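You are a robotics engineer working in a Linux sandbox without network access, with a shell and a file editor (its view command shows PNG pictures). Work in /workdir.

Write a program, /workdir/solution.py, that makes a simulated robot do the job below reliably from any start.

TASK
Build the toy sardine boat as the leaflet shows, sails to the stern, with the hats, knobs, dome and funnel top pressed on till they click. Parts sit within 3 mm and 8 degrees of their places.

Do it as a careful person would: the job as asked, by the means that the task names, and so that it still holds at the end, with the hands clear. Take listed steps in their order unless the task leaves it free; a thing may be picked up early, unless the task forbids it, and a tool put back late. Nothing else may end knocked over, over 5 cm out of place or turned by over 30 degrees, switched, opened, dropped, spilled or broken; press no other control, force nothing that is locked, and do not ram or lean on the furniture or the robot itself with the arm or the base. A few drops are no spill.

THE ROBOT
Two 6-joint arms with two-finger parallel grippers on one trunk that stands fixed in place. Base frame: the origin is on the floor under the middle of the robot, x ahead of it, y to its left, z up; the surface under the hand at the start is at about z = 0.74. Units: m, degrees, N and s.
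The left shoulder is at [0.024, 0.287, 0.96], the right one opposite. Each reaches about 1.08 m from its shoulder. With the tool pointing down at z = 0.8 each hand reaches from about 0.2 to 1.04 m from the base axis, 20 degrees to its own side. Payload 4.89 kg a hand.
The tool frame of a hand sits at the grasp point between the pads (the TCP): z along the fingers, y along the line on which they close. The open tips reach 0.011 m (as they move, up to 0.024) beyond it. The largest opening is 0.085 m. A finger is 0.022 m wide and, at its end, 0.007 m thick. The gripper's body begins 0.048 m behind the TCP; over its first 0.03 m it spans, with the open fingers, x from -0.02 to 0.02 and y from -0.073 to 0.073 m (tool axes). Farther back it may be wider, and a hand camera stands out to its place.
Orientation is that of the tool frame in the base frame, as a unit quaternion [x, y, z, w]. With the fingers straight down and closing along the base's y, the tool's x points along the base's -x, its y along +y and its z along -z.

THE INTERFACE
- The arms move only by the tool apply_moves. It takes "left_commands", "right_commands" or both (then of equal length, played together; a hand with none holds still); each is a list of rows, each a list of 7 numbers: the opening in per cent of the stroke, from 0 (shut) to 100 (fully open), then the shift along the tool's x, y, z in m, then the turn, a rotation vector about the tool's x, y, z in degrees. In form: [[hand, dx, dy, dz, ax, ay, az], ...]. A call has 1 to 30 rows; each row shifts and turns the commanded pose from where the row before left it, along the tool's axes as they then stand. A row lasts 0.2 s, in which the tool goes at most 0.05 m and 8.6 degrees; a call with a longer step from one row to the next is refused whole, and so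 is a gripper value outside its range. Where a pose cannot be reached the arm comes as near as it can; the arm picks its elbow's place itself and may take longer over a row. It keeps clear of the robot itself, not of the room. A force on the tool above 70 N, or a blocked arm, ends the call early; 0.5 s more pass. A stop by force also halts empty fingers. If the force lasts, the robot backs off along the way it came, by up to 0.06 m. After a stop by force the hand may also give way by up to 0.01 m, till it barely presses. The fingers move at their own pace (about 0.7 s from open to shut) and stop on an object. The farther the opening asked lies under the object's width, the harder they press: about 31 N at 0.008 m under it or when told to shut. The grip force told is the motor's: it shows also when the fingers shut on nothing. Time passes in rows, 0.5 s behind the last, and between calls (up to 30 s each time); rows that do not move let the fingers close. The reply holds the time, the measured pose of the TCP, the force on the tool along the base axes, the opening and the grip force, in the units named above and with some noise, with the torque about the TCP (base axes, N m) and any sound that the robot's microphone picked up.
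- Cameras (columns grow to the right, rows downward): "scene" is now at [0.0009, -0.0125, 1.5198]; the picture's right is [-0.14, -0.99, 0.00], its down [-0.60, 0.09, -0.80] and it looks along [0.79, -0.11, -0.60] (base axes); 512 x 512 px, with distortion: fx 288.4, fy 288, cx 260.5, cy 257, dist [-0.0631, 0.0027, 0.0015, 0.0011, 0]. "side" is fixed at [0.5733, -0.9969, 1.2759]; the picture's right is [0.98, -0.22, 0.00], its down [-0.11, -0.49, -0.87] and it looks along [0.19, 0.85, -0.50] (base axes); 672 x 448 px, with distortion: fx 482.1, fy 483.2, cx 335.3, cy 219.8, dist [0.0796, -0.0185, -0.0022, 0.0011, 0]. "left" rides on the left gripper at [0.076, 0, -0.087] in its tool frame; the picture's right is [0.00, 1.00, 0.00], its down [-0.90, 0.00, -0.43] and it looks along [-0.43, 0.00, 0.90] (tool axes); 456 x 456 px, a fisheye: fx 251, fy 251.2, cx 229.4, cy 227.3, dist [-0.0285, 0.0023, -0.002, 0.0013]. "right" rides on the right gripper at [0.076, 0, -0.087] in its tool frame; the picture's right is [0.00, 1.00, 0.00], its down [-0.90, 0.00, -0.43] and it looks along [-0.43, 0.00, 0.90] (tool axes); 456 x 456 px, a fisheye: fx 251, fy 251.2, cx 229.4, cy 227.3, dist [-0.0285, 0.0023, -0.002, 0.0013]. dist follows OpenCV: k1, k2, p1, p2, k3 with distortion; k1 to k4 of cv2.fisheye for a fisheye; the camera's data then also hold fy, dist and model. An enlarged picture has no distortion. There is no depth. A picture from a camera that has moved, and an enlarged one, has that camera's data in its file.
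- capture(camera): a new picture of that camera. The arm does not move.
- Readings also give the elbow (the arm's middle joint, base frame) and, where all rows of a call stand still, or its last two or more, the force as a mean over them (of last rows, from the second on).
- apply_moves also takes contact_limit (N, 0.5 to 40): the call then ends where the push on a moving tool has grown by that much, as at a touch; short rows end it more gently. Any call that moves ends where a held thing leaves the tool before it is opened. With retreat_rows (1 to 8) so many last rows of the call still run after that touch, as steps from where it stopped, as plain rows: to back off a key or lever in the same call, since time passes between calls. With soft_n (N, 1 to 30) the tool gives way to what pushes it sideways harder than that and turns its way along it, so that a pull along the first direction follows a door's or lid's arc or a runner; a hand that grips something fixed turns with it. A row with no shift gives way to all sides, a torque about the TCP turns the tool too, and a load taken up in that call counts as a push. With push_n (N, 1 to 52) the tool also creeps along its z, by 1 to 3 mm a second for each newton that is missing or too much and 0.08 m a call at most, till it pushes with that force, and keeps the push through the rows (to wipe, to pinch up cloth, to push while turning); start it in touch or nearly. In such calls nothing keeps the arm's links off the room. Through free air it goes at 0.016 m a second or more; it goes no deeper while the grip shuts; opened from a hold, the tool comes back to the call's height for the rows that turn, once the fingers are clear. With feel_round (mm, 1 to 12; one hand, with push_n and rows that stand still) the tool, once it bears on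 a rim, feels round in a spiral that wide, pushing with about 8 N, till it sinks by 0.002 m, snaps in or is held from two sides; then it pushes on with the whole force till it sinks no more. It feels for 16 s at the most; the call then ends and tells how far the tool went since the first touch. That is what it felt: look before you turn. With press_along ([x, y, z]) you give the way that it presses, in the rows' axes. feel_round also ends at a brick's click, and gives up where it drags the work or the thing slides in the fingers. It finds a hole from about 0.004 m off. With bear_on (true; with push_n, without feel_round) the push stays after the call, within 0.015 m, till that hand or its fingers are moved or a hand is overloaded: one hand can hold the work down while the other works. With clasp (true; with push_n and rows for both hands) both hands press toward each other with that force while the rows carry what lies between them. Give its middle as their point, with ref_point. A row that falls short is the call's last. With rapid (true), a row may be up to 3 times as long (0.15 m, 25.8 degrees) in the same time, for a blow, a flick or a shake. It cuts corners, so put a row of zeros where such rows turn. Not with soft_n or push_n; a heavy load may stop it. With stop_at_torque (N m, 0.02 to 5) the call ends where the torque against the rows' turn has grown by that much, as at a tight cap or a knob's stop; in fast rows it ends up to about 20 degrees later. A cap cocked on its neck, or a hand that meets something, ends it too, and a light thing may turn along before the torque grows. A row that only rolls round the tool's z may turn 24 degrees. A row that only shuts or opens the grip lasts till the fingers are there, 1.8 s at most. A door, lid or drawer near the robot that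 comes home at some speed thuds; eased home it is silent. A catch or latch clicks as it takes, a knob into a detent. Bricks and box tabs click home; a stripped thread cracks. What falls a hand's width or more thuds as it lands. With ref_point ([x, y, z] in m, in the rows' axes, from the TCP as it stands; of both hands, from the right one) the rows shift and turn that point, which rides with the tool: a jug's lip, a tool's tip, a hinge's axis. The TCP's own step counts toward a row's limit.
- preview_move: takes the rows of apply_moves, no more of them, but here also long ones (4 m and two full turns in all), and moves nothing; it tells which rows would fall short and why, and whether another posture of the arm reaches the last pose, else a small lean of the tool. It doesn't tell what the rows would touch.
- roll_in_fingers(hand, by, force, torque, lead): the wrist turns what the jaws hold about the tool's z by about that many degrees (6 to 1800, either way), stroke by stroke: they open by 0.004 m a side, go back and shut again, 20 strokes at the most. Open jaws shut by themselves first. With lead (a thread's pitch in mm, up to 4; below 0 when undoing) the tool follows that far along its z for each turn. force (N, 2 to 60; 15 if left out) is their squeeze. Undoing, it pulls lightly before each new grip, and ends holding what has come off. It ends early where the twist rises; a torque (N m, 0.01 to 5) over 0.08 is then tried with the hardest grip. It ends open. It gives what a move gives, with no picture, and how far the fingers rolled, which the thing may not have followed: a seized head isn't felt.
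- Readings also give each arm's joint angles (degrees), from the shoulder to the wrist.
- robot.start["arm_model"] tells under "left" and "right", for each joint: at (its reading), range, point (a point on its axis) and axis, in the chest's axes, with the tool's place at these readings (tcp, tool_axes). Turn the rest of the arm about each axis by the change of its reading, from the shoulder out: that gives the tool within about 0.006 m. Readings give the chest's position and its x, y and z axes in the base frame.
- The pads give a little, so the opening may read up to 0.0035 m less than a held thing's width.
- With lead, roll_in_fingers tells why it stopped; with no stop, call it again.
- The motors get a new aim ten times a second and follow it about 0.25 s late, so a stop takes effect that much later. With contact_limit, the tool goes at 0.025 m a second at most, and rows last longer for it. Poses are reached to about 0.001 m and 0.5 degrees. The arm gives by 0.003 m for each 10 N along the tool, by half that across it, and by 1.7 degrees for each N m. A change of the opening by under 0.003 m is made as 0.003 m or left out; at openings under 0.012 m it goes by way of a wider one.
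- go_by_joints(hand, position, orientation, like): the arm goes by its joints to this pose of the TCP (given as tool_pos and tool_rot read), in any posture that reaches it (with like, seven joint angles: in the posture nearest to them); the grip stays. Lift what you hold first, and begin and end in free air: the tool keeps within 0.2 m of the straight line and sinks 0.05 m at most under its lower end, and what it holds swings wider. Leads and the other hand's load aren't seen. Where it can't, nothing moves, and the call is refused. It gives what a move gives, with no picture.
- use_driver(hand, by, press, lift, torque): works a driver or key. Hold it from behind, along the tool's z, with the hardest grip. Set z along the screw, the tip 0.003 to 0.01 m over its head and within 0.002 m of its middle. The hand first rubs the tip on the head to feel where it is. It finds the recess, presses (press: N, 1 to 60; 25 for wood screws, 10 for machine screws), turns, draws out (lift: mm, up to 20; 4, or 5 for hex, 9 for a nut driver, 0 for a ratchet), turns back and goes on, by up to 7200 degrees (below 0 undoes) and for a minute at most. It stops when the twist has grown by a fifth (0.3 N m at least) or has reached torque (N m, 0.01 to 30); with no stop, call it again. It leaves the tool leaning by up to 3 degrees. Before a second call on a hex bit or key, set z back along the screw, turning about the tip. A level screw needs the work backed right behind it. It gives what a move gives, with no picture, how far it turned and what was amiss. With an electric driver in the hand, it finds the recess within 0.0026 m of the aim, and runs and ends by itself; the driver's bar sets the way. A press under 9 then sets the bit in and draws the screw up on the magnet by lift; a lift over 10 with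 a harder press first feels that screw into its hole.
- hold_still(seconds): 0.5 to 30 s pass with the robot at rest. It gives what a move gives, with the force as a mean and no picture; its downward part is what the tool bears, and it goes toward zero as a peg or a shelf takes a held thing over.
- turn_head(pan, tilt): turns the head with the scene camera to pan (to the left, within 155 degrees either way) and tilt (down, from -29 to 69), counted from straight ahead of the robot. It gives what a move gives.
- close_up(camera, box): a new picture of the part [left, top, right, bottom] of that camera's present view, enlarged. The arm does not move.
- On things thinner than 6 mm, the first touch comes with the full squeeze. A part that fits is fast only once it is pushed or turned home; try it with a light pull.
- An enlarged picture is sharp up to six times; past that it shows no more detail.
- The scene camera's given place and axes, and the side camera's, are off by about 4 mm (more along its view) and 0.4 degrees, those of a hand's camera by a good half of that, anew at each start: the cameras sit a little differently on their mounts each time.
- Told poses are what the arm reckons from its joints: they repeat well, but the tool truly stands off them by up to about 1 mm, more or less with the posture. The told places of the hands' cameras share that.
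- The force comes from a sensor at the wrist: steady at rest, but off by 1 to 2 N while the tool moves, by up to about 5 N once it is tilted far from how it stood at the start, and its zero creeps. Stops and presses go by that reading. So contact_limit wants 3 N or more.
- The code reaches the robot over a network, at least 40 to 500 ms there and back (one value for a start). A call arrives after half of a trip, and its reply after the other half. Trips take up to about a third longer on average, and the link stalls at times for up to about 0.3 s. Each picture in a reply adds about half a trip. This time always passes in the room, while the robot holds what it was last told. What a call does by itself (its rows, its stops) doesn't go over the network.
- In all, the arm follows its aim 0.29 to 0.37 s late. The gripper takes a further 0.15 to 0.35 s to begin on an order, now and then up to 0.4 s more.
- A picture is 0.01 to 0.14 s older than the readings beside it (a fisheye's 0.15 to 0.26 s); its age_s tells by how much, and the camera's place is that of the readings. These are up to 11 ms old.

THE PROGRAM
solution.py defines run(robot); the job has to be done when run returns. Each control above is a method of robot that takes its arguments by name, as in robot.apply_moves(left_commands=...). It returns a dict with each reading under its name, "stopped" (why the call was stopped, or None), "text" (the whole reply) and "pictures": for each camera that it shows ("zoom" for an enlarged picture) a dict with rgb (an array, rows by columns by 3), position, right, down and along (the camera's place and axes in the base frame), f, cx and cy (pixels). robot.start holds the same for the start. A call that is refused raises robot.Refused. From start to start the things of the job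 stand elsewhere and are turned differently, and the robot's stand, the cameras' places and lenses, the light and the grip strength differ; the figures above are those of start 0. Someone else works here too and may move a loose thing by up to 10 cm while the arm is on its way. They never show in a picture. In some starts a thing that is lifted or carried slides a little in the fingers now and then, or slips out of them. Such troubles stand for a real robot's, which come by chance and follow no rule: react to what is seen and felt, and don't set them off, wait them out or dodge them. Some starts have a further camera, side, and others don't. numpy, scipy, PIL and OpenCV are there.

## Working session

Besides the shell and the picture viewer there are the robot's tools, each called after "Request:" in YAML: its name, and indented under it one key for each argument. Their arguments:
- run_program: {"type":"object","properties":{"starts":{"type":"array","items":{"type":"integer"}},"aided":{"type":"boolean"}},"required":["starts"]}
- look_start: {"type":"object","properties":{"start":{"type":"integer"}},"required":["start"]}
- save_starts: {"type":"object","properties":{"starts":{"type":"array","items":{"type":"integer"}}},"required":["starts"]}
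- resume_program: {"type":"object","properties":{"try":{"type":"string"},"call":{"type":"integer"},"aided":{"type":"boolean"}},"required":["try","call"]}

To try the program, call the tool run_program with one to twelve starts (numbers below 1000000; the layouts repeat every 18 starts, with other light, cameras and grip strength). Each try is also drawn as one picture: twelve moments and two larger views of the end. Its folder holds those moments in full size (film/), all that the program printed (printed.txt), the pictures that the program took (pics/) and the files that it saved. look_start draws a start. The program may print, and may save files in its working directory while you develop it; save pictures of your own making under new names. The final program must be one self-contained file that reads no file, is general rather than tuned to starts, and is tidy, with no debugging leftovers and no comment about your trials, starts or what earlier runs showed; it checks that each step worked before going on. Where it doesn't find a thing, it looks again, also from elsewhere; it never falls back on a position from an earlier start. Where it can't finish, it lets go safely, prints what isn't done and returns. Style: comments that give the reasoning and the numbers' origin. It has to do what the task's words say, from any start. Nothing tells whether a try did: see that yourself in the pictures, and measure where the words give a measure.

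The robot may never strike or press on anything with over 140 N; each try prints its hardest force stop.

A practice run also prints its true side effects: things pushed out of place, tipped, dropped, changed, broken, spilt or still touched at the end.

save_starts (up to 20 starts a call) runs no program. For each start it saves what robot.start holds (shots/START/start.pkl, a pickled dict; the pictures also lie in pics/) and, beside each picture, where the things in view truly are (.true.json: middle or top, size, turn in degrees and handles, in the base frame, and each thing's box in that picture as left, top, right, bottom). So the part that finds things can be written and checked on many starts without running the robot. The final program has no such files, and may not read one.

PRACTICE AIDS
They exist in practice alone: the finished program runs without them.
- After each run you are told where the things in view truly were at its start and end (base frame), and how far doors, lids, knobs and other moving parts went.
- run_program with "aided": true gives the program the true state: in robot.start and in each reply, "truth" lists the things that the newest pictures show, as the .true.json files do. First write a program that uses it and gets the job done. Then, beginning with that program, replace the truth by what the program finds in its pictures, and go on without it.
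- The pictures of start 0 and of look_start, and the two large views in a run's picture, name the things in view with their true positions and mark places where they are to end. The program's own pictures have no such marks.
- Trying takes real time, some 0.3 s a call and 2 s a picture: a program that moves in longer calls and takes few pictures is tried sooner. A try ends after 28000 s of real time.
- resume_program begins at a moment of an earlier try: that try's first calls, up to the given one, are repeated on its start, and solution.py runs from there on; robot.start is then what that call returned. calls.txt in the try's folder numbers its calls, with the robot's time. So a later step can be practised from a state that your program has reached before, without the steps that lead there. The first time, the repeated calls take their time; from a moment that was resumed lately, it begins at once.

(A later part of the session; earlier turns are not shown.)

```bash
cd /workdir && wc -l src/*.py && ls runs | tail -20 && cat summ.txt | head -60
```

```text
  282 src/a_geom.py
  148 src/b_kit.py
  153 src/c_reach.py
  132 src/d_fit.py
  138 src/e_find.py
  123 src/f_plan.py
  154 src/g_arm.py
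  185 src/h_bench.py
  250 src/i_job.py
  102 src/z_debug.py
 1667 total
009_start17
010_start1
011_start0
011_start1
011_start17
012_start17
013_start108
014_start180
014_start181
014_start182
014_start183
014_start184
014_start185
014_start186
014_start187
014_start188
015_start13
016_start13
017_start13
017_start6
=== start 0 [0.5772, 0.1411, 1.065] [0.0, 1.0, 0.0, 0.0] [0.6064, -0.3793, 1.0693] [0.001, 1.0, -0.001, 0.0] [0.0001, 0.0, 0.9598] [1.0, -0.0004, 0.0] [-8.2, 37.1] ['scene', 'right', 'left', 'side'] [('scene', (512, 512), 288.4), ('right', (456, 456), 251.0), ('left', (456, 456), 251.0), ('side', (448, 672), 482.1)]
    boat hull [0.863, -0.107, 0.805] [0.4, 0.124, 0.13] 82.0 0 [0.74, 0.87]
    boat cabin [0.729, 0.347, 0.752] [0.072, 0.054, 0.024] -113.0 0 [0.74, 0.764]
    boat wheelhouse [0.661, 0.097, 0.751] [0.064, 0.048, 0.022] 71.0 0 [0.74, 0.762]
    wheelhouse roof [0.894, 0.432, 0.744] [0.076, 0.056, 0.008] 19.0 0 [0.74, 0.748]
    boat funnel [0.998, 0.005, 0.753] [0.022, 0.022, 0.026] 25.0 0 [0.74, 0.766]
    red boat lamp [0.711, -0.015, 0.749] [0.015, 0.015, 0.019] -17.0 0 [0.74, 0.759]
    green boat lamp [0.69, -0.321, 0.749] [0.015, 0.015, 0.019] 142.0 0 [0.74, 0.759]
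    boat lifebuoy [0.68, -0.27, 0.744] [0.033, 0.033, 0.009] -89.0 0 [0.74, 0.749]
    sardine block [0.738, -0.147, 0.749] [0.03, 0.05, 0.019] -7.0 0 [0.74, 0.759]
    sardine block [0.717, -0.418, 0.749] [0.03, 0.05, 0.019] 18.0 0 [0.74, 0.759]
    toy skipper [0.654, -0.565, 0.764] [0.021, 0.021, 0.048] 73.0 0 [0.74, 0.788]
    toy deckhand [0.866, -0.541, 0.764] [0.021, 0.021, 0.048] 128.0 0 [0.74, 0.788]
    main sail [0.866, -0.419, 0.844] [0.113, 0.012, 0.187] 171.0 2 [0.749, 0.939]
    mizzen sail [0.896, 0.172, 0.82] [0.063, 0.012, 0.137] 180.0 1 [0.751, 0.889]
    funnel top [0.744, 0.068, 0.746] [0.024, 0.024, 0.012] 173.0 0 [0.74, 0.751]
    radar dome [0.706, -0.065, 0.751] [0.019, 0.019, 0.022] -72.0 0 [0.74, 0.761]
=== start 1 [0.5441, 0.1353, 1.0514] [0.0, 1.0, 0.0, 0.0] [0.5287, -0.2745, 1.1126] [0.0, 1.0, 0.0, 0.0] [0.0001, -0.0001, 0.9599] [1.0, -0.0004, 0.0] [-1.8, 50.2] ['scene', 'right', 'left', 'side'] [('scene', (512, 512), 253.3), ('right', (456, 456), 251.0), ('left', (456, 456), 251.0), ('side', (448, 672), 485.5)]
    boat hull [0.925, -0.091, 0.805] [0.4, 0.124, 0.13] -83.0 0 [0.74, 0.87]
    boat cabin [0.708, 0.332, 0.752] [0.072, 0.054, 0.024] 102.0 0 [0.74, 0.764]
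    boat wheelhouse [0.921, 0.407, 0.751] [0.064, 0.048, 0.022] -106.0 0 [0.74, 0.762]
    wheelhouse roof [0.722, 0.124, 0.744] [0.076, 0.056, 0.008] 42.0 0 [0.74, 0.748]
    boat funnel [0.777, 0.364, 0.753] [0.022, 0.022, 0.026] -176.0 0 [0.74, 0.766]
    red boat lamp [0.988, 0.199, 0.749] [0.015, 0.015, 0.019] 94.0 0 [0.74, 0.759]
    green boat lamp [0.689, -0.168, 0.749] [0.015, 0.015, 0.019] 4.0 0 [0.74, 0.759]
    boat lifebuoy [0.746, -0.251, 0.744] [0.033, 0.033, 0.009] 68.0 0 [0.74, 0.749]
    sardine block [0.746, -0.022, 0.749] [0.03, 0.05, 0.019] 101.0 0 [0.74, 0.759]
    sardine block [0.644, -0.263, 0.749] [0.03, 0.05, 0.019] 85.0 0 [0.74, 0.759]
    toy skipper [0.855, -0.557, 0.764] [0.021, 0.021, 0.048] 147.0 0 [0.74, 0.788]
    toy deckhand [0.675, -0.551, 0.764] [0.021, 0.021, 0.048] 44.0 0 [0.74, 0.788]
    main sail [0.805, -0.368, 0.844] [0.113, 0.012, 0.187] -161.0 2 [0.749, 0.939]
    mizzen sail [0.856, 0.271, 0.82] [0.063, 0.012, 0.137] 172.0 1 [0.751, 0.889]
    funnel top [0.718, 0.416, 0.746] [0.024, 0.024, 0.012] -116.0 0 [0.74, 0.751]
    radar dome [0.793, 0.199, 0.751] [0.019, 0.019, 0.022] -70.0 0 [0.74, 0.761]
=== start 2 [0.5162, 0.2926, 1.0873] [0.0, 1.0, 0.0, 0.0] [0.5331, -0.1705, 1.1019] [-0.001, 1.0, 0.0, 0.0] [-0.0001, 0.0001, 0.9601] [1.0, -0.0004, 0.0] [12.8, 34.7] ['scene', 'right', 'left', 'side'] [('scene', (512, 512), 290.0), ('right', (456, 456), 251.0), ('left', (456, 456), 251.0), ('side', (448, 672), 477.2)]
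    boat hull [0.905, 0.232, 0.805] [0.4, 0.124, 0.13] 92.0 0 [0.74, 0.87]
    boat cabin [0.674, 0.704, 0.752] [0.072, 0.054, 0.024] 74.0 0 [0.74, 0.764]
    boat wheelhouse [0.983, 0.598, 0.751] [0.064, 0.048, 0.022] -141.0 0 [0.74, 0.762]
    wheelhouse roof [0.788, 0.605, 0.744] [0.076, 0.056, 0.008] 21.0 0 [0.74, 0.748]
    boat funnel [0.751, 0.201, 0.753] [0.022, 0.022, 0.026] -106.0 0 [0.74, 0.766]
    red boat lamp [0.762, 0.51, 0.749] [0.015, 0.015, 0.019] 144.0 0 [0.74, 0.759]
    green boat lamp [0.71, 0.035, 0.749] [0.015, 0.015, 0.019] 115.0 0 [0.74, 0.759]
    boat lifebuoy [0.736, 0.415, 0.744] [0.033, 0.033, 0.009] 64.0 0 [0.74, 0.749]
    sardine block [0.974, -0.088, 0.749] [0.03, 0.05, 0.019] -83.0 0 [0.74, 0.759]
    sardine block [0.774, 0.283, 0.749] [0.03, 0.05, 0.019] 12.0 0 [0.74, 0.759]
    toy skipper [0.673, -0.02, 0.764] [0.021, 0.021, 0.048] -117.0 0 [0.74, 0.788]
    toy deckhand [1.005, -0.013, 0.764] [0.021, 0.021, 0.048] 160.0 0 [0.74, 0.788]
    main sail [0.864, -0.107, 0.844] [0.113, 0.012, 0.187] 175.0 2 [0.749, 0.939]
    mizzen sail [0.863, 0.493, 0.82] [0.063, 0.012, 0.137] 176.0 1 [0.751, 0.889]
    funnel top [0.654, 0.491, 0.746] [0.024, 0.024, 0.012] -120.0 0 [0.74, 0.751]
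    radar dome [0.746, 0.153, 0.751] [0.019, 0.019, 0.022] 20.0 0 [0.74, 0.761]
=== start 3 [0.5298, 0.1834, 1.0614] [0.001, 1.0, 0.0, 0.0] [0.6368, -0.3784, 1.0823] [0.0, 1.0, -0.001, 0.001] [-0.0, -0.0001, 0.96] [1.0, -0.0004, 0.0] [4.2, 52.0] ['scene', 'right', 'left', 'side'] [('scene', (512, 512), 247.2), ('right', (456, 456), 251.0), ('left', (456, 456), 251.0), ('side', (448, 672), 545.8)]
    boat hull [0.888, 0.025, 0.805] [0.4, 0.124, 0.13] -89.0 0 [0.74, 0.87]
    boat cabin [0.707, 0.128, 0.752] [0.072, 0.054, 0.024] 107.0 0 [0.74, 0.764]
    boat wheelhouse [1.009, 0.388, 0.751] [0.064, 0.048, 0.022] 171.0 0 [0.74, 0.762]
    wheelhouse roof [0.873, 0.449, 0.744] [0.076, 0.056, 0.008] -142.0 0 [0.74, 0.748]
    boat funnel [0.757, 0.265, 0.753] [0.022, 0.022, 0.026] 158.0 0 [0.74, 0.766]
    red boat lamp [0.675, -0.049, 0.749] [0.015, 0.015, 0.019] -149.0 0 [0.74, 0.759]
    green boat lamp [0.741, -0.301, 0.749] [0.015, 0.015, 0.019] -166.0 0 [0.74, 0.759]
    boat lifebuoy [0.724, -0.093, 0.744] [0.033, 0.033, 0.009] -25.0 0 [0.74, 0.749]
```

```bash
cd /workdir && cat src/a_geom.py src/b_kit.py src/c_reach.py
```

```text
import collections
import functools
import heapq
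import itertools

import cv2
import numpy as np
from scipy import ndimage
from scipy.spatial import ConvexHull
from scipy.spatial.transform import Rotation

MM = 0.001
UP = np.array([0.0, 0.0, 1.0])


# ---------------------------------------------------------------------------
# Poses (4 x 4 matrices) and cameras
# ---------------------------------------------------------------------------

def pose(p=(0, 0, 0), R=None):
    T = np.eye(4)
    T[:3, 3] = p
    if R is not None:
        T[:3, :3] = R
    return T


def turn(axis, degrees):
    return Rotation.from_euler(axis, degrees, degrees=True).as_matrix()


def level(x, y, z, yaw=0.0):
    return pose((x, y, z), turn('z', yaw))


def inverse(T):
    return pose(-T[:3, :3].T @ T[:3, 3], T[:3, :3].T)


def apply(T, P):
    return np.asarray(P) @ T[:3, :3].T + T[:3, 3]


def shifted(T, d):
    return pose(T[:3, 3] + d, T[:3, :3])


def raised(T, height):
    return shifted(T, height * UP)


def nudged(T, d, about=None):
    """T shifted by d[:3] and turned by the rotation vector d[3:] (outer axes, about its origin or `about`)."""
    R = cv2.Rodrigues(np.array(d[3:], float))[0]
    about = T[:3, 3] if about is None else about
    return pose(about + R @ (T[:3, 3] - about) + d[:3], R @ T[:3, :3])


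def gap(A, B):
    """The nudge that takes A to B."""
    return np.r_[B[:3, 3] - A[:3, 3], Rotation.from_matrix(B[:3, :3] @ A[:3, :3].T).as_rotvec()]


def straight(A, B, step, degrees=7.0):
    """The poses on the straight way from A to B, at most `step` and `degrees` apart."""
    d = gap(A, B)
    n = int(max(norm(d[:3]) / step, np.degrees(norm(d[3:])) / degrees)) + 1
    return [nudged(A, d * (i + 1) / n) for i in range(n)]


def norm(v):
    return np.linalg.norm(v, axis=-1)


def unit(v):
    return v / (norm(v)[..., None] + 1e-12)


def wrap(degrees, period=360.0):
    return (degrees + period / 2) % period - period / 2


def yaw_of(T):
    return np.degrees(np.arctan2(T[1, 0], T[0, 0]))


def tilt_of(T):
    return np.degrees(np.arccos(np.clip(T[2, 2], -1, 1)))


class Picture:
    """A picture with its lens and the pose T of its camera (x right, y down, z along the view)."""

    def __init__(self, data, correction=None):
        self.rgb = data['rgb']
        self.size = np.array(self.rgb.shape[1::-1])
        self.f = np.array([data['f'], data.get('fy', data['f'])])
        self.centre = np.array([data['cx'], data['cy']])
        self.lens, self.k = data.get('model'), data.get('dist')
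        axes = np.column_stack([data['right'], data['down'], data['along']])
        self.told = pose(data['position'], Rotation.from_matrix(axes).as_matrix())
        self.T = self.told if correction is None else self.told @ correction
        self.screens = []  # (thing, pose) of whatever may stand in the way
        self.lab, self.directions = None, {}

    def bend(self, angle):
        k, a2 = self.k, angle * angle
        return 1 + a2 * (k[0] + a2 * (k[1] + a2 * (k[2] + a2 * k[3])))

    def distort(self, q):
        k, u, v = self.k, q[..., 0], q[..., 1]
        r2 = u * u + v * v
        g = 1 + r2 * (k[0] + r2 * (k[1] + r2 * k[4]))
        return np.stack([u * g + 2 * k[2] * u * v + k[3] * (r2 + 2 * u * u),
                         v * g + k[2] * (r2 + 2 * v * v) + 2 * k[3] * u * v], -1)

    def pixels(self, C):
        """Pixels of points given in the camera's frame."""
        if self.lens == 'fisheye':
            r = norm(C[..., :2]) + 1e-12
            angle = np.arctan2(r, C[..., 2])
            q = C[..., :2] * (angle * self.bend(angle) / r)[..., None]
        else:
            q = C[..., :2] / np.maximum(C[..., 2:], 1e-4)
            if self.lens == 'radial':
                q = self.distort(np.clip(q, -1.6, 1.6))
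        return self.centre + self.f * q

    def project(self, P):
        return self.pixels(apply(inverse(self.T), P))

    def rays(self, uv):
        seen = (np.asarray(uv, float) - self.centre) / self.f
        q = seen
        if self.lens == 'fisheye':
            r = norm(seen) + 1e-12
            angle = r
            for _ in range(8):
                angle = r / self.bend(angle)
            q = seen * (np.tan(np.minimum(angle, 1.5)) / r)[..., None]
        elif self.lens == 'radial':
            for _ in range(12):
                q = q + seen - self.distort(q)
        return unit(np.concatenate([q, np.ones_like(q[..., :1])], -1)) @ self.T[:3, :3].T

    def on_level(self, uv, z):
        d = self.rays(uv)
        return self.T[:3, 3] + d * ((z - self.T[2, 3]) / np.minimum(d[..., 2:], -1e-3))

    def inside(self, uv, margin=0):
        return np.all((uv >= margin) & (uv <= self.size - 1 - margin), axis=-1)

    def scale(self, P):
        """Pixels per metre at the point P."""
        return self.f[0] / norm(P - self.T[:3, 3])


def sample(image, uv):
    """Bilinear samples of an image at an (n, m, 2) array of pixels."""
    return cv2.remap(image, uv.astype(np.float32), None, cv2.INTER_LINEAR, borderMode=cv2.BORDER_REPLICATE)


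# ---------------------------------------------------------------------------
# Shapes: convex solids with the edges that show in a picture
# ---------------------------------------------------------------------------

class Shape:
    """A thing's shape, built from measures in mm and kept in m.

    An edge sample is a point, its tangent, the normals of the two faces that
    meet there, whether they meet in a visible crease, and its paint.
    """

    def __init__(self, spacing=1.0):
        self.spacing = spacing
        self.edges = np.zeros((0, 14))
        self.solids = []

    def add(self, P, tangent, n1, n2, crease, painted):
        columns = [np.broadcast_to(v, P.shape) for v in (P * MM, tangent, n1, n2)]
        flags = np.broadcast_to([crease, painted], (len(P), 2))
        self.edges = np.vstack([self.edges, np.hstack(columns + [flags])])

    def line(self, a, b, n1=UP, n2=UP, crease=True, painted=True):
        a, b = np.array(a, float), np.array(b, float)
        n = max(1, round(norm(b - a) / self.spacing + 0.13))
        self.add(a + np.outer((np.arange(n) + 0.5) / n, b - a), unit(b - a), n1, n2, crease, painted)
        return self

    def solid(self, corners, painted=True):
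        hull = ConvexHull(np.array(corners, float) * MM)
        planes = np.unique(np.round(hull.equations, 6), axis=0)
        self.solids.append((hull.points[hull.vertices], planes, painted))
        return hull

    def convex(self, corners, painted=True):
        hull = self.solid(corners, painted)
        normals, ridges = hull.equations[:, :3], {}
        for i, around in enumerate(hull.neighbors):
            for j in around[around > i]:
                if normals[i] @ normals[j] < 0.9999:
                    ridges[tuple(np.intersect1d(hull.simplices[i], hull.simplices[j]))] = i, j
        for (a, b), (i, j) in sorted(ridges.items()):
            self.line(hull.points[a] / MM, hull.points[b] / MM, normals[i], normals[j],
                      normals[i] @ normals[j] < 0.8, painted)
        return self

    def box(self, length, width, bottom, top, at=(0, 0), painted=True):
        return self.convex([(at[0] + i * length / 2, at[1] + j * width / 2, z)
                            for i in (-1, 1) for j in (-1, 1) for z in (bottom, top)], painted)

    def circle(self, radius, z, at=(0, 0), n1=(0, 1), n2=(0, 1), crease=True, painted=True):
        """A level circle; the normals of its faces are given as (outward, upward)."""
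        n = max(16, 4 * round(1.6 * radius / self.spacing + 0.13))
        a = np.arange(n) * 2 * np.pi / n
        out = np.column_stack([np.cos(a), np.sin(a), 0 * a])
        self.add(radius * out + (at[0], at[1], z), np.cross(UP, out),
                 n1[0] * out + n1[1] * UP, n2[0] * out + n2[1] * UP, crease, painted)
        return self

    def rectangle(self, length, width, z, at=(0, 0)):
        ring = [(at[0] + i * length / 2, at[1] + j * width / 2, z) for i, j in ((-1, -1), (1, -1), (1, 1), (-1, 1))]
        for a, b in zip(ring, ring[1:] + ring[:1]):
            self.line(a, b)
        return self

    def lathe(self, profile, at=(0, 0), painted=True):
        """A convex turned piece from its (radius, height) profile, bottom to top."""
        profile = np.array(profile, float)
        steps = np.diff(profile, axis=0)
        faces = [np.array([0, -1.0]), *unit(steps[:, ::-1] * (1, -1)), np.array([0, 1.0])]
        for (r, z), n1, n2 in zip(profile, faces, faces[1:]):
            self.circle(r, z, at, n1, n2, n1 @ n2 < 0.6, painted)

        def around(count, phase=0.0):
            a = (np.arange(count) + phase) * 2 * np.pi / count
            return np.column_stack([np.cos(a), np.sin(a), 0 * a])

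        out, before, after = around(32), around(32, -0.5), around(32, 0.5)
        for start, step, face in zip(profile, steps, faces[1:]):
            n = max(1, round(norm(step) / self.spacing + 0.13))
            for r, z in start + np.outer((np.arange(n) + 0.5) / n, step):
                self.add(r * out + (at[0], at[1], z), unit(step[0] * out + step[1] * UP),
                         face[0] * before + face[1] * UP, face[0] * after + face[1] * UP, False, painted)
        self.solid(np.vstack([r * around(16) + (at[0], at[1], z) for r, z in profile]), painted)
        return self

    def carrying(self, riders):
        """This shape with other solids on it that hide its edges; riders are (shape, pose in this frame)."""
        whole = Shape()
        whole.edges = self.edges
        whole.solids = self.solids + [(apply(T, corners), planes @ inverse(T), False)
                                      for shape, T in riders for corners, planes, _ in shape.solids]
        return whole

    def corners(self):
        return np.vstack([corners for corners, _, _ in self.solids])

    def hides(self, P, eye, grown):
        """Which of the points this shape, grown by that much, hides from the eye (all in its own frame)."""
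        hidden = np.zeros(len(P), bool)
        sight = unit(P - eye)
        for corners, planes, _ in self.solids:
            middle = corners.mean(axis=0)
            if norm(np.cross(sight, middle - eye)).min(initial=1) > norm(corners - middle).max() + 2 * abs(grown):
                continue
            height = P @ planes[:, :3].T + planes[:, 3] - grown
            rise = (eye - P) @ planes[:, :3].T
            t = -height / np.where(np.abs(rise) < 1e-12, 1e-12, rise)
            enter = np.where(rise < 0, t, 0).max(axis=1)
            leave = np.where(rise >= 0, t, 1).min(axis=1)
            hidden |= np.maximum(enter, 0) < np.minimum(leave, 1)
        return hidden

    def shown(self, eye):
        """The indices of the edge samples seen from the eye, and which of them lie on an outline."""
        E = self.edges
        view = eye - E[:, :3]
        front1, front2 = np.sum(E[:, 6:9] * view, 1) > 0, np.sum(E[:, 9:12] * view, 1) > 0
        index = np.flatnonzero((front1 != front2) | (front1 & front2 & (E[:, 12] > 0)))
        index = index[~self.hides(E[index, :3], eye, -0.15 * MM)]
        return index, (front1 != front2)[index]


# ---------------------------------------------------------------------------
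# The kit. Measures are in mm, taken from close-ups of the parts. A part's
# frame lies in the middle of its underside; the hull's lies on the deck, with
# x to the bow and y to port.
# ---------------------------------------------------------------------------

TABLE = 0.74
DECK = TABLE + 42 * MM
PLATE = 12 * MM  # thickness of the holders in which the sails stand


def hull_shape():
    shape = Shape(2.0)
    port = [(-200, 46), (-185, 56), (-140, 62), (50, 62), (100, 56), (140, 43), (175, 23), (200, 3)]
    outline = np.array([(x, -y, 0) for x, y in port] + [(x, y, 0) for x, y in port[::-1]], float)
    # The deck's near edge is wood on wood beside painted stripes, so it counts only as an outline.
    for a, b in zip(outline, np.roll(outline, -1, axis=0)):
        shape.line(a, b, UP, unit(np.cross(unit(b - a), UP) - 0.3 * UP), crease=False)
    shape.solid(np.vstack([outline, outline * (0.9, 0.75, 1) - 42 * UP]))
    for x in (-178, 100):
        shape.box(24.4, 14.4, 0, 20, (x, 0))
    for side in (-1, 1):
        shape.lathe([(14.7, 0), (14.7, 7)], (-134, 33 * side))
        shape.lathe([(2.85, 0), (2.85, 11), (2.2, 12)], (96, 38 * side))
    for x, top in ((-79, 88), (-41, 65)):
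        shape.lathe([(3.9, 0), (3.9, top - 1.2), (3, top)], (x, 0))
    return shape.box(73.3, 57.4, 0, 7, (30.5, 0)).lathe([(5.85, 0), (5.85, 12.8), (4.9, 14)], (150, 0))


def slab_shape(length, width, height):
    shape = Shape(1.5).box(length, width, 0, height)
    return shape.circle(4.35, height, (-19, 0)).circle(4.35, height, (19, 0))


def figure_shape():
    shape = Shape().lathe([(11, 0), (11, 21.7), (6, 29)])
    shape.lathe([(6, 29), (8.8, 33), (9.2, 38), (8, 42)], painted=False)
    return shape.lathe([(3, 42), (3, 48), (2.3, 49)], painted=False)


def sail_shape(mast, boom, peak):
    shape = Shape(2.0).box(16, 6, 0, 24, painted=False).lathe([(6, 24), (5, mast)], painted=False)
    shape.lathe([(3, mast), (3, mast + 6), (2.2, mast + 7)], painted=False)
    shape.box(boom - 5, 3, 47, 52, (-(boom + 5) / 2, 0), painted=False)
    cloth = ((-4.5, 52), (-boom, 52), (-peak, mast - 25), (-4.5, mast - 8))
    return shape.convex([(x, y, z) for x, z in cloth for y in (-1, 1)])


def leaflet_shape():
    # An A3 board that leans back by 30 degrees; cut into strips, so that its height is known along the slope.
    shape, slope = Shape(6.0), np.array([0.5, 0, 0.866])
    ring = [(0, y, 0) + s * slope for y, s in ((-210, 0), (210, 0), (210, 300), (-210, 300))]
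    for a, b in zip(ring, ring[1:] + ring[:1]):
        shape.line(a, b)
    for low in range(0, 300, 30):
        shape.solid([(x, y, 0) + s * slope for x in (0, 8) for y in (-210, 210) for s in (low, low + 30)])
    return shape


HULL, LEAFLET = hull_shape(), leaflet_shape()
HOLDER = Shape(2.0).box(80, 60, 0, 12).box(24.4, 14.4, 12, 32)
CABIN, WHEELHOUSE, ROOF = slab_shape(72, 54, 24), slab_shape(64, 48, 22), slab_shape(76, 56, 8)
FUNNEL = Shape().lathe([(12, 0), (12, 26)]).circle(5.4, 26)
FUNNEL_TOP = Shape().lathe([(12.5, 0), (12.5, 10.2), (7, 11.3)])
DOME = Shape().lathe([(10, 0), (10, 11), (9.5, 15), (7.1, 19), (0.8, 22)])
BLOCK = Shape(1.5).box(30, 50, 0, 18).rectangle(25, 45, 18)
BUOY = Shape().lathe([(17, 0), (17, 8)]).circle(8.1, 8)
LAMP = Shape().lathe([(8, 0), (8, 14.7), (4, 18.8)])
FIGURE = figure_shape()
HAT = Shape().lathe([(13, 0), (13, 1.3)]).lathe([(8.8, 1.3), (8.8, 9), (5.5, 11.3)])
KNOB = Shape().lathe([(7.5, 0), (7.5, 7.7), (7.1, 9.9), (3.4, 13.8)])
MIZZEN, MAIN = sail_shape(130, 55, 33), sail_shape(180, 105, 63)


class Thing:
    """A thing on the table, with its pose T once it has been found."""

    def __init__(self, name, shape, paint, period=0):
        self.name, self.shape, self.paint = name, shape, paint
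        self.period = period  # the turn after which it looks the same; 0 if it is round
        self.T = None
        self.slack = 0.7 * MM  # how far its outline may lie from where it is thought to be


# A way to hold a part: the tool's heading in the part's frame, the width between the pads, the height
# of their lowest corner, their offset along the heading, and how far above its seat the part is let go.
Grip = collections.namedtuple('Grip', 'cost heading width low offset drop', defaults=(0, 0))
# Where a part can go: at `seat` in the frame of its host, sliding down by `depth` to get there.
Place = collections.namedtuple('Place', 'host seat depth')


class Part(Thing):
    def __init__(self, name, shape, paint, host, seat, depth, grips, period=0, clicks=False):
        super().__init__(name, shape, paint, period)
        self.place = Place(host, pose(np.array(seat) * MM), depth * MM)
        self.grips, self.clicks = grips, clicks
        self.holder = Thing(name + "'s holder", HOLDER, 'wood', 180) if shape in (MIZZEN, MAIN) else None
        self.placed = False


def kit(hull):
    """The parts in the order of the leaflet's steps 2 to 12."""
    def across(length, width, *heights):
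        return [Grip(k + abs(offset) / 10, heading, span, z, offset) for k, z in enumerate(heights)
                for heading, span, other in ((0, width, length), (90, length, width))
                for offset in (0, 11 - other / 2)]

    def around(width, *heights):
        return [Grip(k, 0, width, z) for k, z in enumerate(heights)]

    def by_masthead(mast):
        # The cloth starts 8 mm under the masthead; the pads can go lower only if they lie along it.
        return [Grip(0, 180, 10, mast - 25)] + [Grip(1, h, 10, mast - 6.5) for h in range(0, 360, 15)]

    def block(name, x):
        # No finger fits between the blocks. Held by its top 4.5 mm, the second one enters the
        # tray by 2 mm before the fingertips reach the first, and slides down the rest by itself.
        return Part(name, BLOCK, 'teal', hull, (x, 0, 0), 7, across(30, 50, 9) + [Grip(3, 90, 30, 13.5, 0, 6)], 180)

    def figure(name, paint, y):
        return Part(name, FIGURE, paint, hull, (-134, y, 0), 7, around(22, 10, 14))

    skipper, deckhand = figure('skipper', 'blue', -33), figure('deckhand', 'yellow', 33)
    mizzen = Part('mizzen sail', MIZZEN, 'beige', hull, (-178, 0, 0), 20, by_masthead(130), 360)
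    main = Part('main sail', MAIN, 'rust', hull, (100, 0, 0), 20, by_masthead(180), 360)
    return [
        Part('cabin', CABIN, 'white', hull, (-60, 0, 0), 88, across(72, 54, 8), 180),
        Part('wheelhouse', WHEELHOUSE, 'sky', hull, (-60, 0, 24), 64, across(64, 48, 6), 180),
        Part('roof', ROOF, 'red', hull, (-60, 0, 46), 42, across(76, 56, 1.5), 180),
        Part('funnel', FUNNEL, 'yellow', hull, (-79, 0, 54), 34, around(24, 10, 17)),
        Part('radar dome', DOME, 'white', hull, (-41, 0, 54), 11, around(20, 3, 6), clicks=True),
        Part('funnel top', FUNNEL_TOP, 'black', hull, (-79, 0, 80), 8, around(25, 2), clicks=True),
        block('aft sardine block', 12.5),
        block('fore sardine block', 48.5),
        Part('lifebuoy', BUOY, 'orange', hull, (150, 0, 0), 14, around(34, 1.5)),
        Part('green lamp', LAMP, 'green', hull, (96, -38, 0), 12, around(16, 4, 8)),
        Part('red lamp', LAMP, 'red', hull, (96, 38, 0), 12, around(16, 4, 8)),
        skipper,
        deckhand,
        Part('white hat', HAT, 'white', skipper, (0, 0, 42), 7, around(17.6, 2.5), clicks=True),
        Part('red hat', HAT, 'red', deckhand, (0, 0, 42), 7, around(17.6, 2.5), clicks=True),
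        mizzen,
        main,
        Part('blue knob', KNOB, 'blue', mizzen, (0, 0, 130), 7, around(15, 1.5), clicks=True),
        Part('gold knob', KNOB, 'gold', main, (0, 0, 180), 7, around(15, 1.5), clicks=True),
    ]


# ---------------------------------------------------------------------------
# Reach and room
# ---------------------------------------------------------------------------

# Link lengths and the left arm's base, from robot.start["arm_model"]; the right arm is its mirror image.
UPPER_ARM, FOREARM, SIDE_STEP, WRIST, HAND = 0.425, 0.392, 0.134, 0.100, 0.242
ARM_BASE = np.array([0.06, 0.42, 0.96])
MIRROR = {'left': np.array([1.0, 1.0, 1.0]), 'right': np.array([1.0, -1.0, 1.0])}
# The joints' ranges, narrowed: a stretched elbow or a flat wrist is singular, and the arm stalls there.
JOINT_LOW, JOINT_HIGH = np.array([-120, -60, 18, -55, 20, -168]), np.array([120, 100, 155, 260, 160, 168])
STROKE = 85.0  # mm


def aim(p, heading, pitch=0.0):
    """The tool at p, leaning by `pitch` from straight down toward `heading`, its jaws closing level."""
    return pose(p, turn('z', heading) @ turn('y', -pitch) @ np.diag([-1.0, 1.0, -1.0]))


def joints(side, T, leeway=0):
    """The six joint angles for a tool pose (elbow up, wrist down), or None if it is out of reach."""
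    x, z = T[:3, 0] * MIRROR[side], T[:3, 2] * MIRROR[side]
    wrist = T[:3, 3] * MIRROR[side] - HAND * z - ARM_BASE
    swing = np.arctan2(wrist[1], wrist[0]) + np.arcsin(SIDE_STEP / max(np.hypot(*wrist[:2]), SIDE_STEP))
    out, across = np.array([np.cos(swing), np.sin(swing), 0]), np.array([-np.sin(swing), np.cos(swing), 0])
    link = unit(np.cross(z, across))
    far, high = (wrist - WRIST * link) @ out, wrist[2] - WRIST * link[2]
    cosine = (far ** 2 + high ** 2 - UPPER_ARM ** 2 - FOREARM ** 2) / (2 * UPPER_ARM * FOREARM)
    if abs(cosine) > 1:
        return None
    elbow = np.arccos(cosine)
    shoulder = np.arctan2(far, high) - np.arctan2(FOREARM * np.sin(elbow), UPPER_ARM + FOREARM * cosine)
    q = np.degrees([-swing, shoulder, elbow, shoulder + elbow + np.arctan2(link[2], link @ out),
                    np.pi / 2 + np.arcsin(z @ across), np.arctan2(np.cross(link, x) @ z, -link @ x)])
    return q if np.all((q > JOINT_LOW - leeway) & (q < JOINT_HIGH + leeway)) else None


def posture(side, q):
    """The tool pose for these joint angles, and points along the forearm and the wrist."""
    swing, shoulder, elbow, tip, lean, roll = np.radians(q) * (-1, 1, 1, 1, 1, 1)
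    out, across = np.array([np.cos(swing), np.sin(swing), 0]), np.array([-np.sin(swing), np.cos(swing), 0])
    joint = ARM_BASE + UPPER_ARM * (np.sin(shoulder) * out + np.cos(shoulder) * UP)
    end = joint + FOREARM * (np.sin(shoulder + elbow) * out + np.cos(shoulder + elbow) * UP)
    link = np.cos(tip - shoulder - elbow) * out + np.sin(tip - shoulder - elbow) * UP
    inner = end - SIDE_STEP * across
    wrist = inner + WRIST * link
    z = np.sin(lean) * np.cross(across, link) - np.cos(lean) * across
    x = np.sin(roll) * np.cross(z, link) - np.cos(roll) * link
    x, z = x * MIRROR[side], z * MIRROR[side]
    points = np.vstack([np.linspace(joint, end, 10), np.linspace(end, inner, 5), np.linspace(inner, wrist, 4)])
    return pose(wrist * MIRROR[side] + HAND * z, np.column_stack([x, np.cross(z, x), z])), points * MIRROR[side]


def tip_reach(opening):
    """How far the fingertips reach beyond the TCP (mm): they swing on 57.5 mm links, and reach 11 mm when open."""
    return np.sqrt(57.5 ** 2 - (opening / 2 - 5.6) ** 2) - 33


def skin(corners, spacing):
    """Points over the faces of a six-sided solid, given its corners as a 2 x 2 x 2 array in mm."""
    P = np.array(corners, float).reshape(2, 2, 2, 3)
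    for axis in range(3):
        a, b = np.take(P, 0, axis), np.take(P, 1, axis)
        P = np.linspace(a, b, int(norm(b - a).max() / spacing) + 2, axis=axis)
    inner = np.zeros(P.shape[:3], bool)
    inner[1:-1, 1:-1, 1:-1] = True
    return P[~inner] * MM


def finger_solids(opening):
    """The corners of the pads, their backs and the links of both fingers (mm, tool frame)."""
    tip, y = tip_reach(opening), opening / 2
    # Each: half its width along x, and its (y, z) outline, as the other hand's camera shows them.
    pieces = [(11, [(y, tip), (y + 6.6, tip), (y, tip - 37.5), (y + 6.6, tip - 37.5)]),
              (8, [(y + 6.6, tip - 5.5), (y + 13.5, tip - 5.5), (y + 6.6, tip - 42), (y + 13.5, tip - 42)]),
              (14, [(y + 1, tip - 38), (y + 17, tip - 38), (y + 1, tip - 50), (y + 32, tip - 44)]),
              (19.5, [(y + 1, tip - 50), (y + 14, tip - 44), (6, -84), (20, -84)]),
              (14, [(y + 18, tip - 50), (y + 33, tip - 44), (40, -96), (68, -68 - 0.27 * opening)])]
    return [[(i * half, side * y, z) for i in (-1, 1) for y, z in outline]
            for half, outline in pieces for side in (-1, 1)]


PALM = [(x, y * (1 if z > -60 else 2), z) for x in (-15, 15) for y in (-22, 22) for z in (-48, -82)]


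@functools.cache
def hand_points(opening):
    """The hand's surface as two point sets: the fingertips and the rest."""
    solids = finger_solids(opening)
    blocks = [((-19, 19), (-44, 44), (-100, -82)), ((-54, -30), (-16, 16), (-120, -82)),
              ((66, 100), (-14, 14), (-115, -82)), ((38, 66), (-6, 6), (-125, -103))]
    angle = np.linspace(0, 2 * np.pi, 36, endpoint=False)
    barrel = [(39 * np.cos(a), 39 * np.sin(a), z) for a in angle for z in range(-100, -250, -7)]
    rest = [skin(corners, 6) for corners in solids[4:] + [PALM] + [list(itertools.product(*b)) for b in blocks]]
    return np.vstack([skin(corners, 3) for corners in solids[:4]]), np.vstack(rest + [np.array(barrel) * MM])


class Relief:
    """The height of everything on the table over a 1 mm grid, widened by several margins.

    What clears it at one pose also clears it all the way straight up from there.
    """

    CORNER, CELLS = np.array([0.3, -1.0]), (1100, 2000)
    MARGINS = (1, 2, 4, 8, 16)  # mm

    def __init__(self, things):
        solids = [apply(thing.T, corners) for thing in things for corners, _, _ in thing.shape.solids]
        self.outlines = [(cv2.convexHull(np.round((P[:, 1::-1] - self.CORNER[::-1]) / MM * 16).astype(np.int32)),
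                          P[:, 2].max()) for P in sorted(solids, key=lambda P: P[:, 2].max())]
        self.maps = {}

    def clears(self, P, margin, headroom=None):
        if margin not in self.maps:
            self.maps[margin] = heights = np.full(self.CELLS, TABLE, np.float32)
            for outline, top in self.outlines:
                cv2.fillConvexPoly(heights, outline, top, shift=4)
                cv2.polylines(heights, [outline], True, top, 2 * margin - 1, shift=4)
        cell = np.clip(np.round((P[:, :2] - self.CORNER) / MM).astype(int), 0, np.array(self.CELLS) - 1)
        headroom = margin if headroom is None else headroom
        return bool(np.all(P[:, 2] >= self.maps[margin][cell[:, 0], cell[:, 1]] + headroom * MM))

    def room(self, side, T, opening):
        """The widest margin (mm) that the arm keeps at this pose; 0 if it touches or cannot reach.

        The fingertips, whose place is known best, need half of it sideways and 1 mm below.
        """
        q = joints(side, T)
        # The arm's housings reach 55 mm from its middle line.
        if q is None or not self.clears(posture(side, q)[1], 65):
            return 0
        tips, rest = (apply(T, P) for P in hand_points(round(opening)))
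        kept = 0
        for narrow, margin in zip(self.MARGINS, self.MARGINS[1:]):
            if not (self.clears(tips, narrow, 1) and self.clears(rest, margin)):
                break
            kept = margin
        return kept


def grip_pose(heading, pitch, width, low, offset=0.0, touch=False):
    """The tool's pose in a part's frame, with the pads' lowest corner `low` mm above the part's underside.

    The more the tool leans, the nearer the part's axis passes to that corner, so that it enters the
    pads within about 2 mm above it. `offset` moves the pads along the heading. With `touch`, the
    axis passes through the lowest point of the pads, whose corners are rounded by 5 mm.
    """
    side = 1 if pitch >= 0 else -1
    T = aim((0, 0, 0), heading, pitch)
    behind = 11 * (1 - abs(pitch) / 45) if not touch or not pitch else 3
    corner = turn('z', heading) @ (offset - side * behind, 0, low)
    return shifted(T, (corner - T[:3, :3] @ (side * 11, 0, tip_reach(width))) * MM)
```

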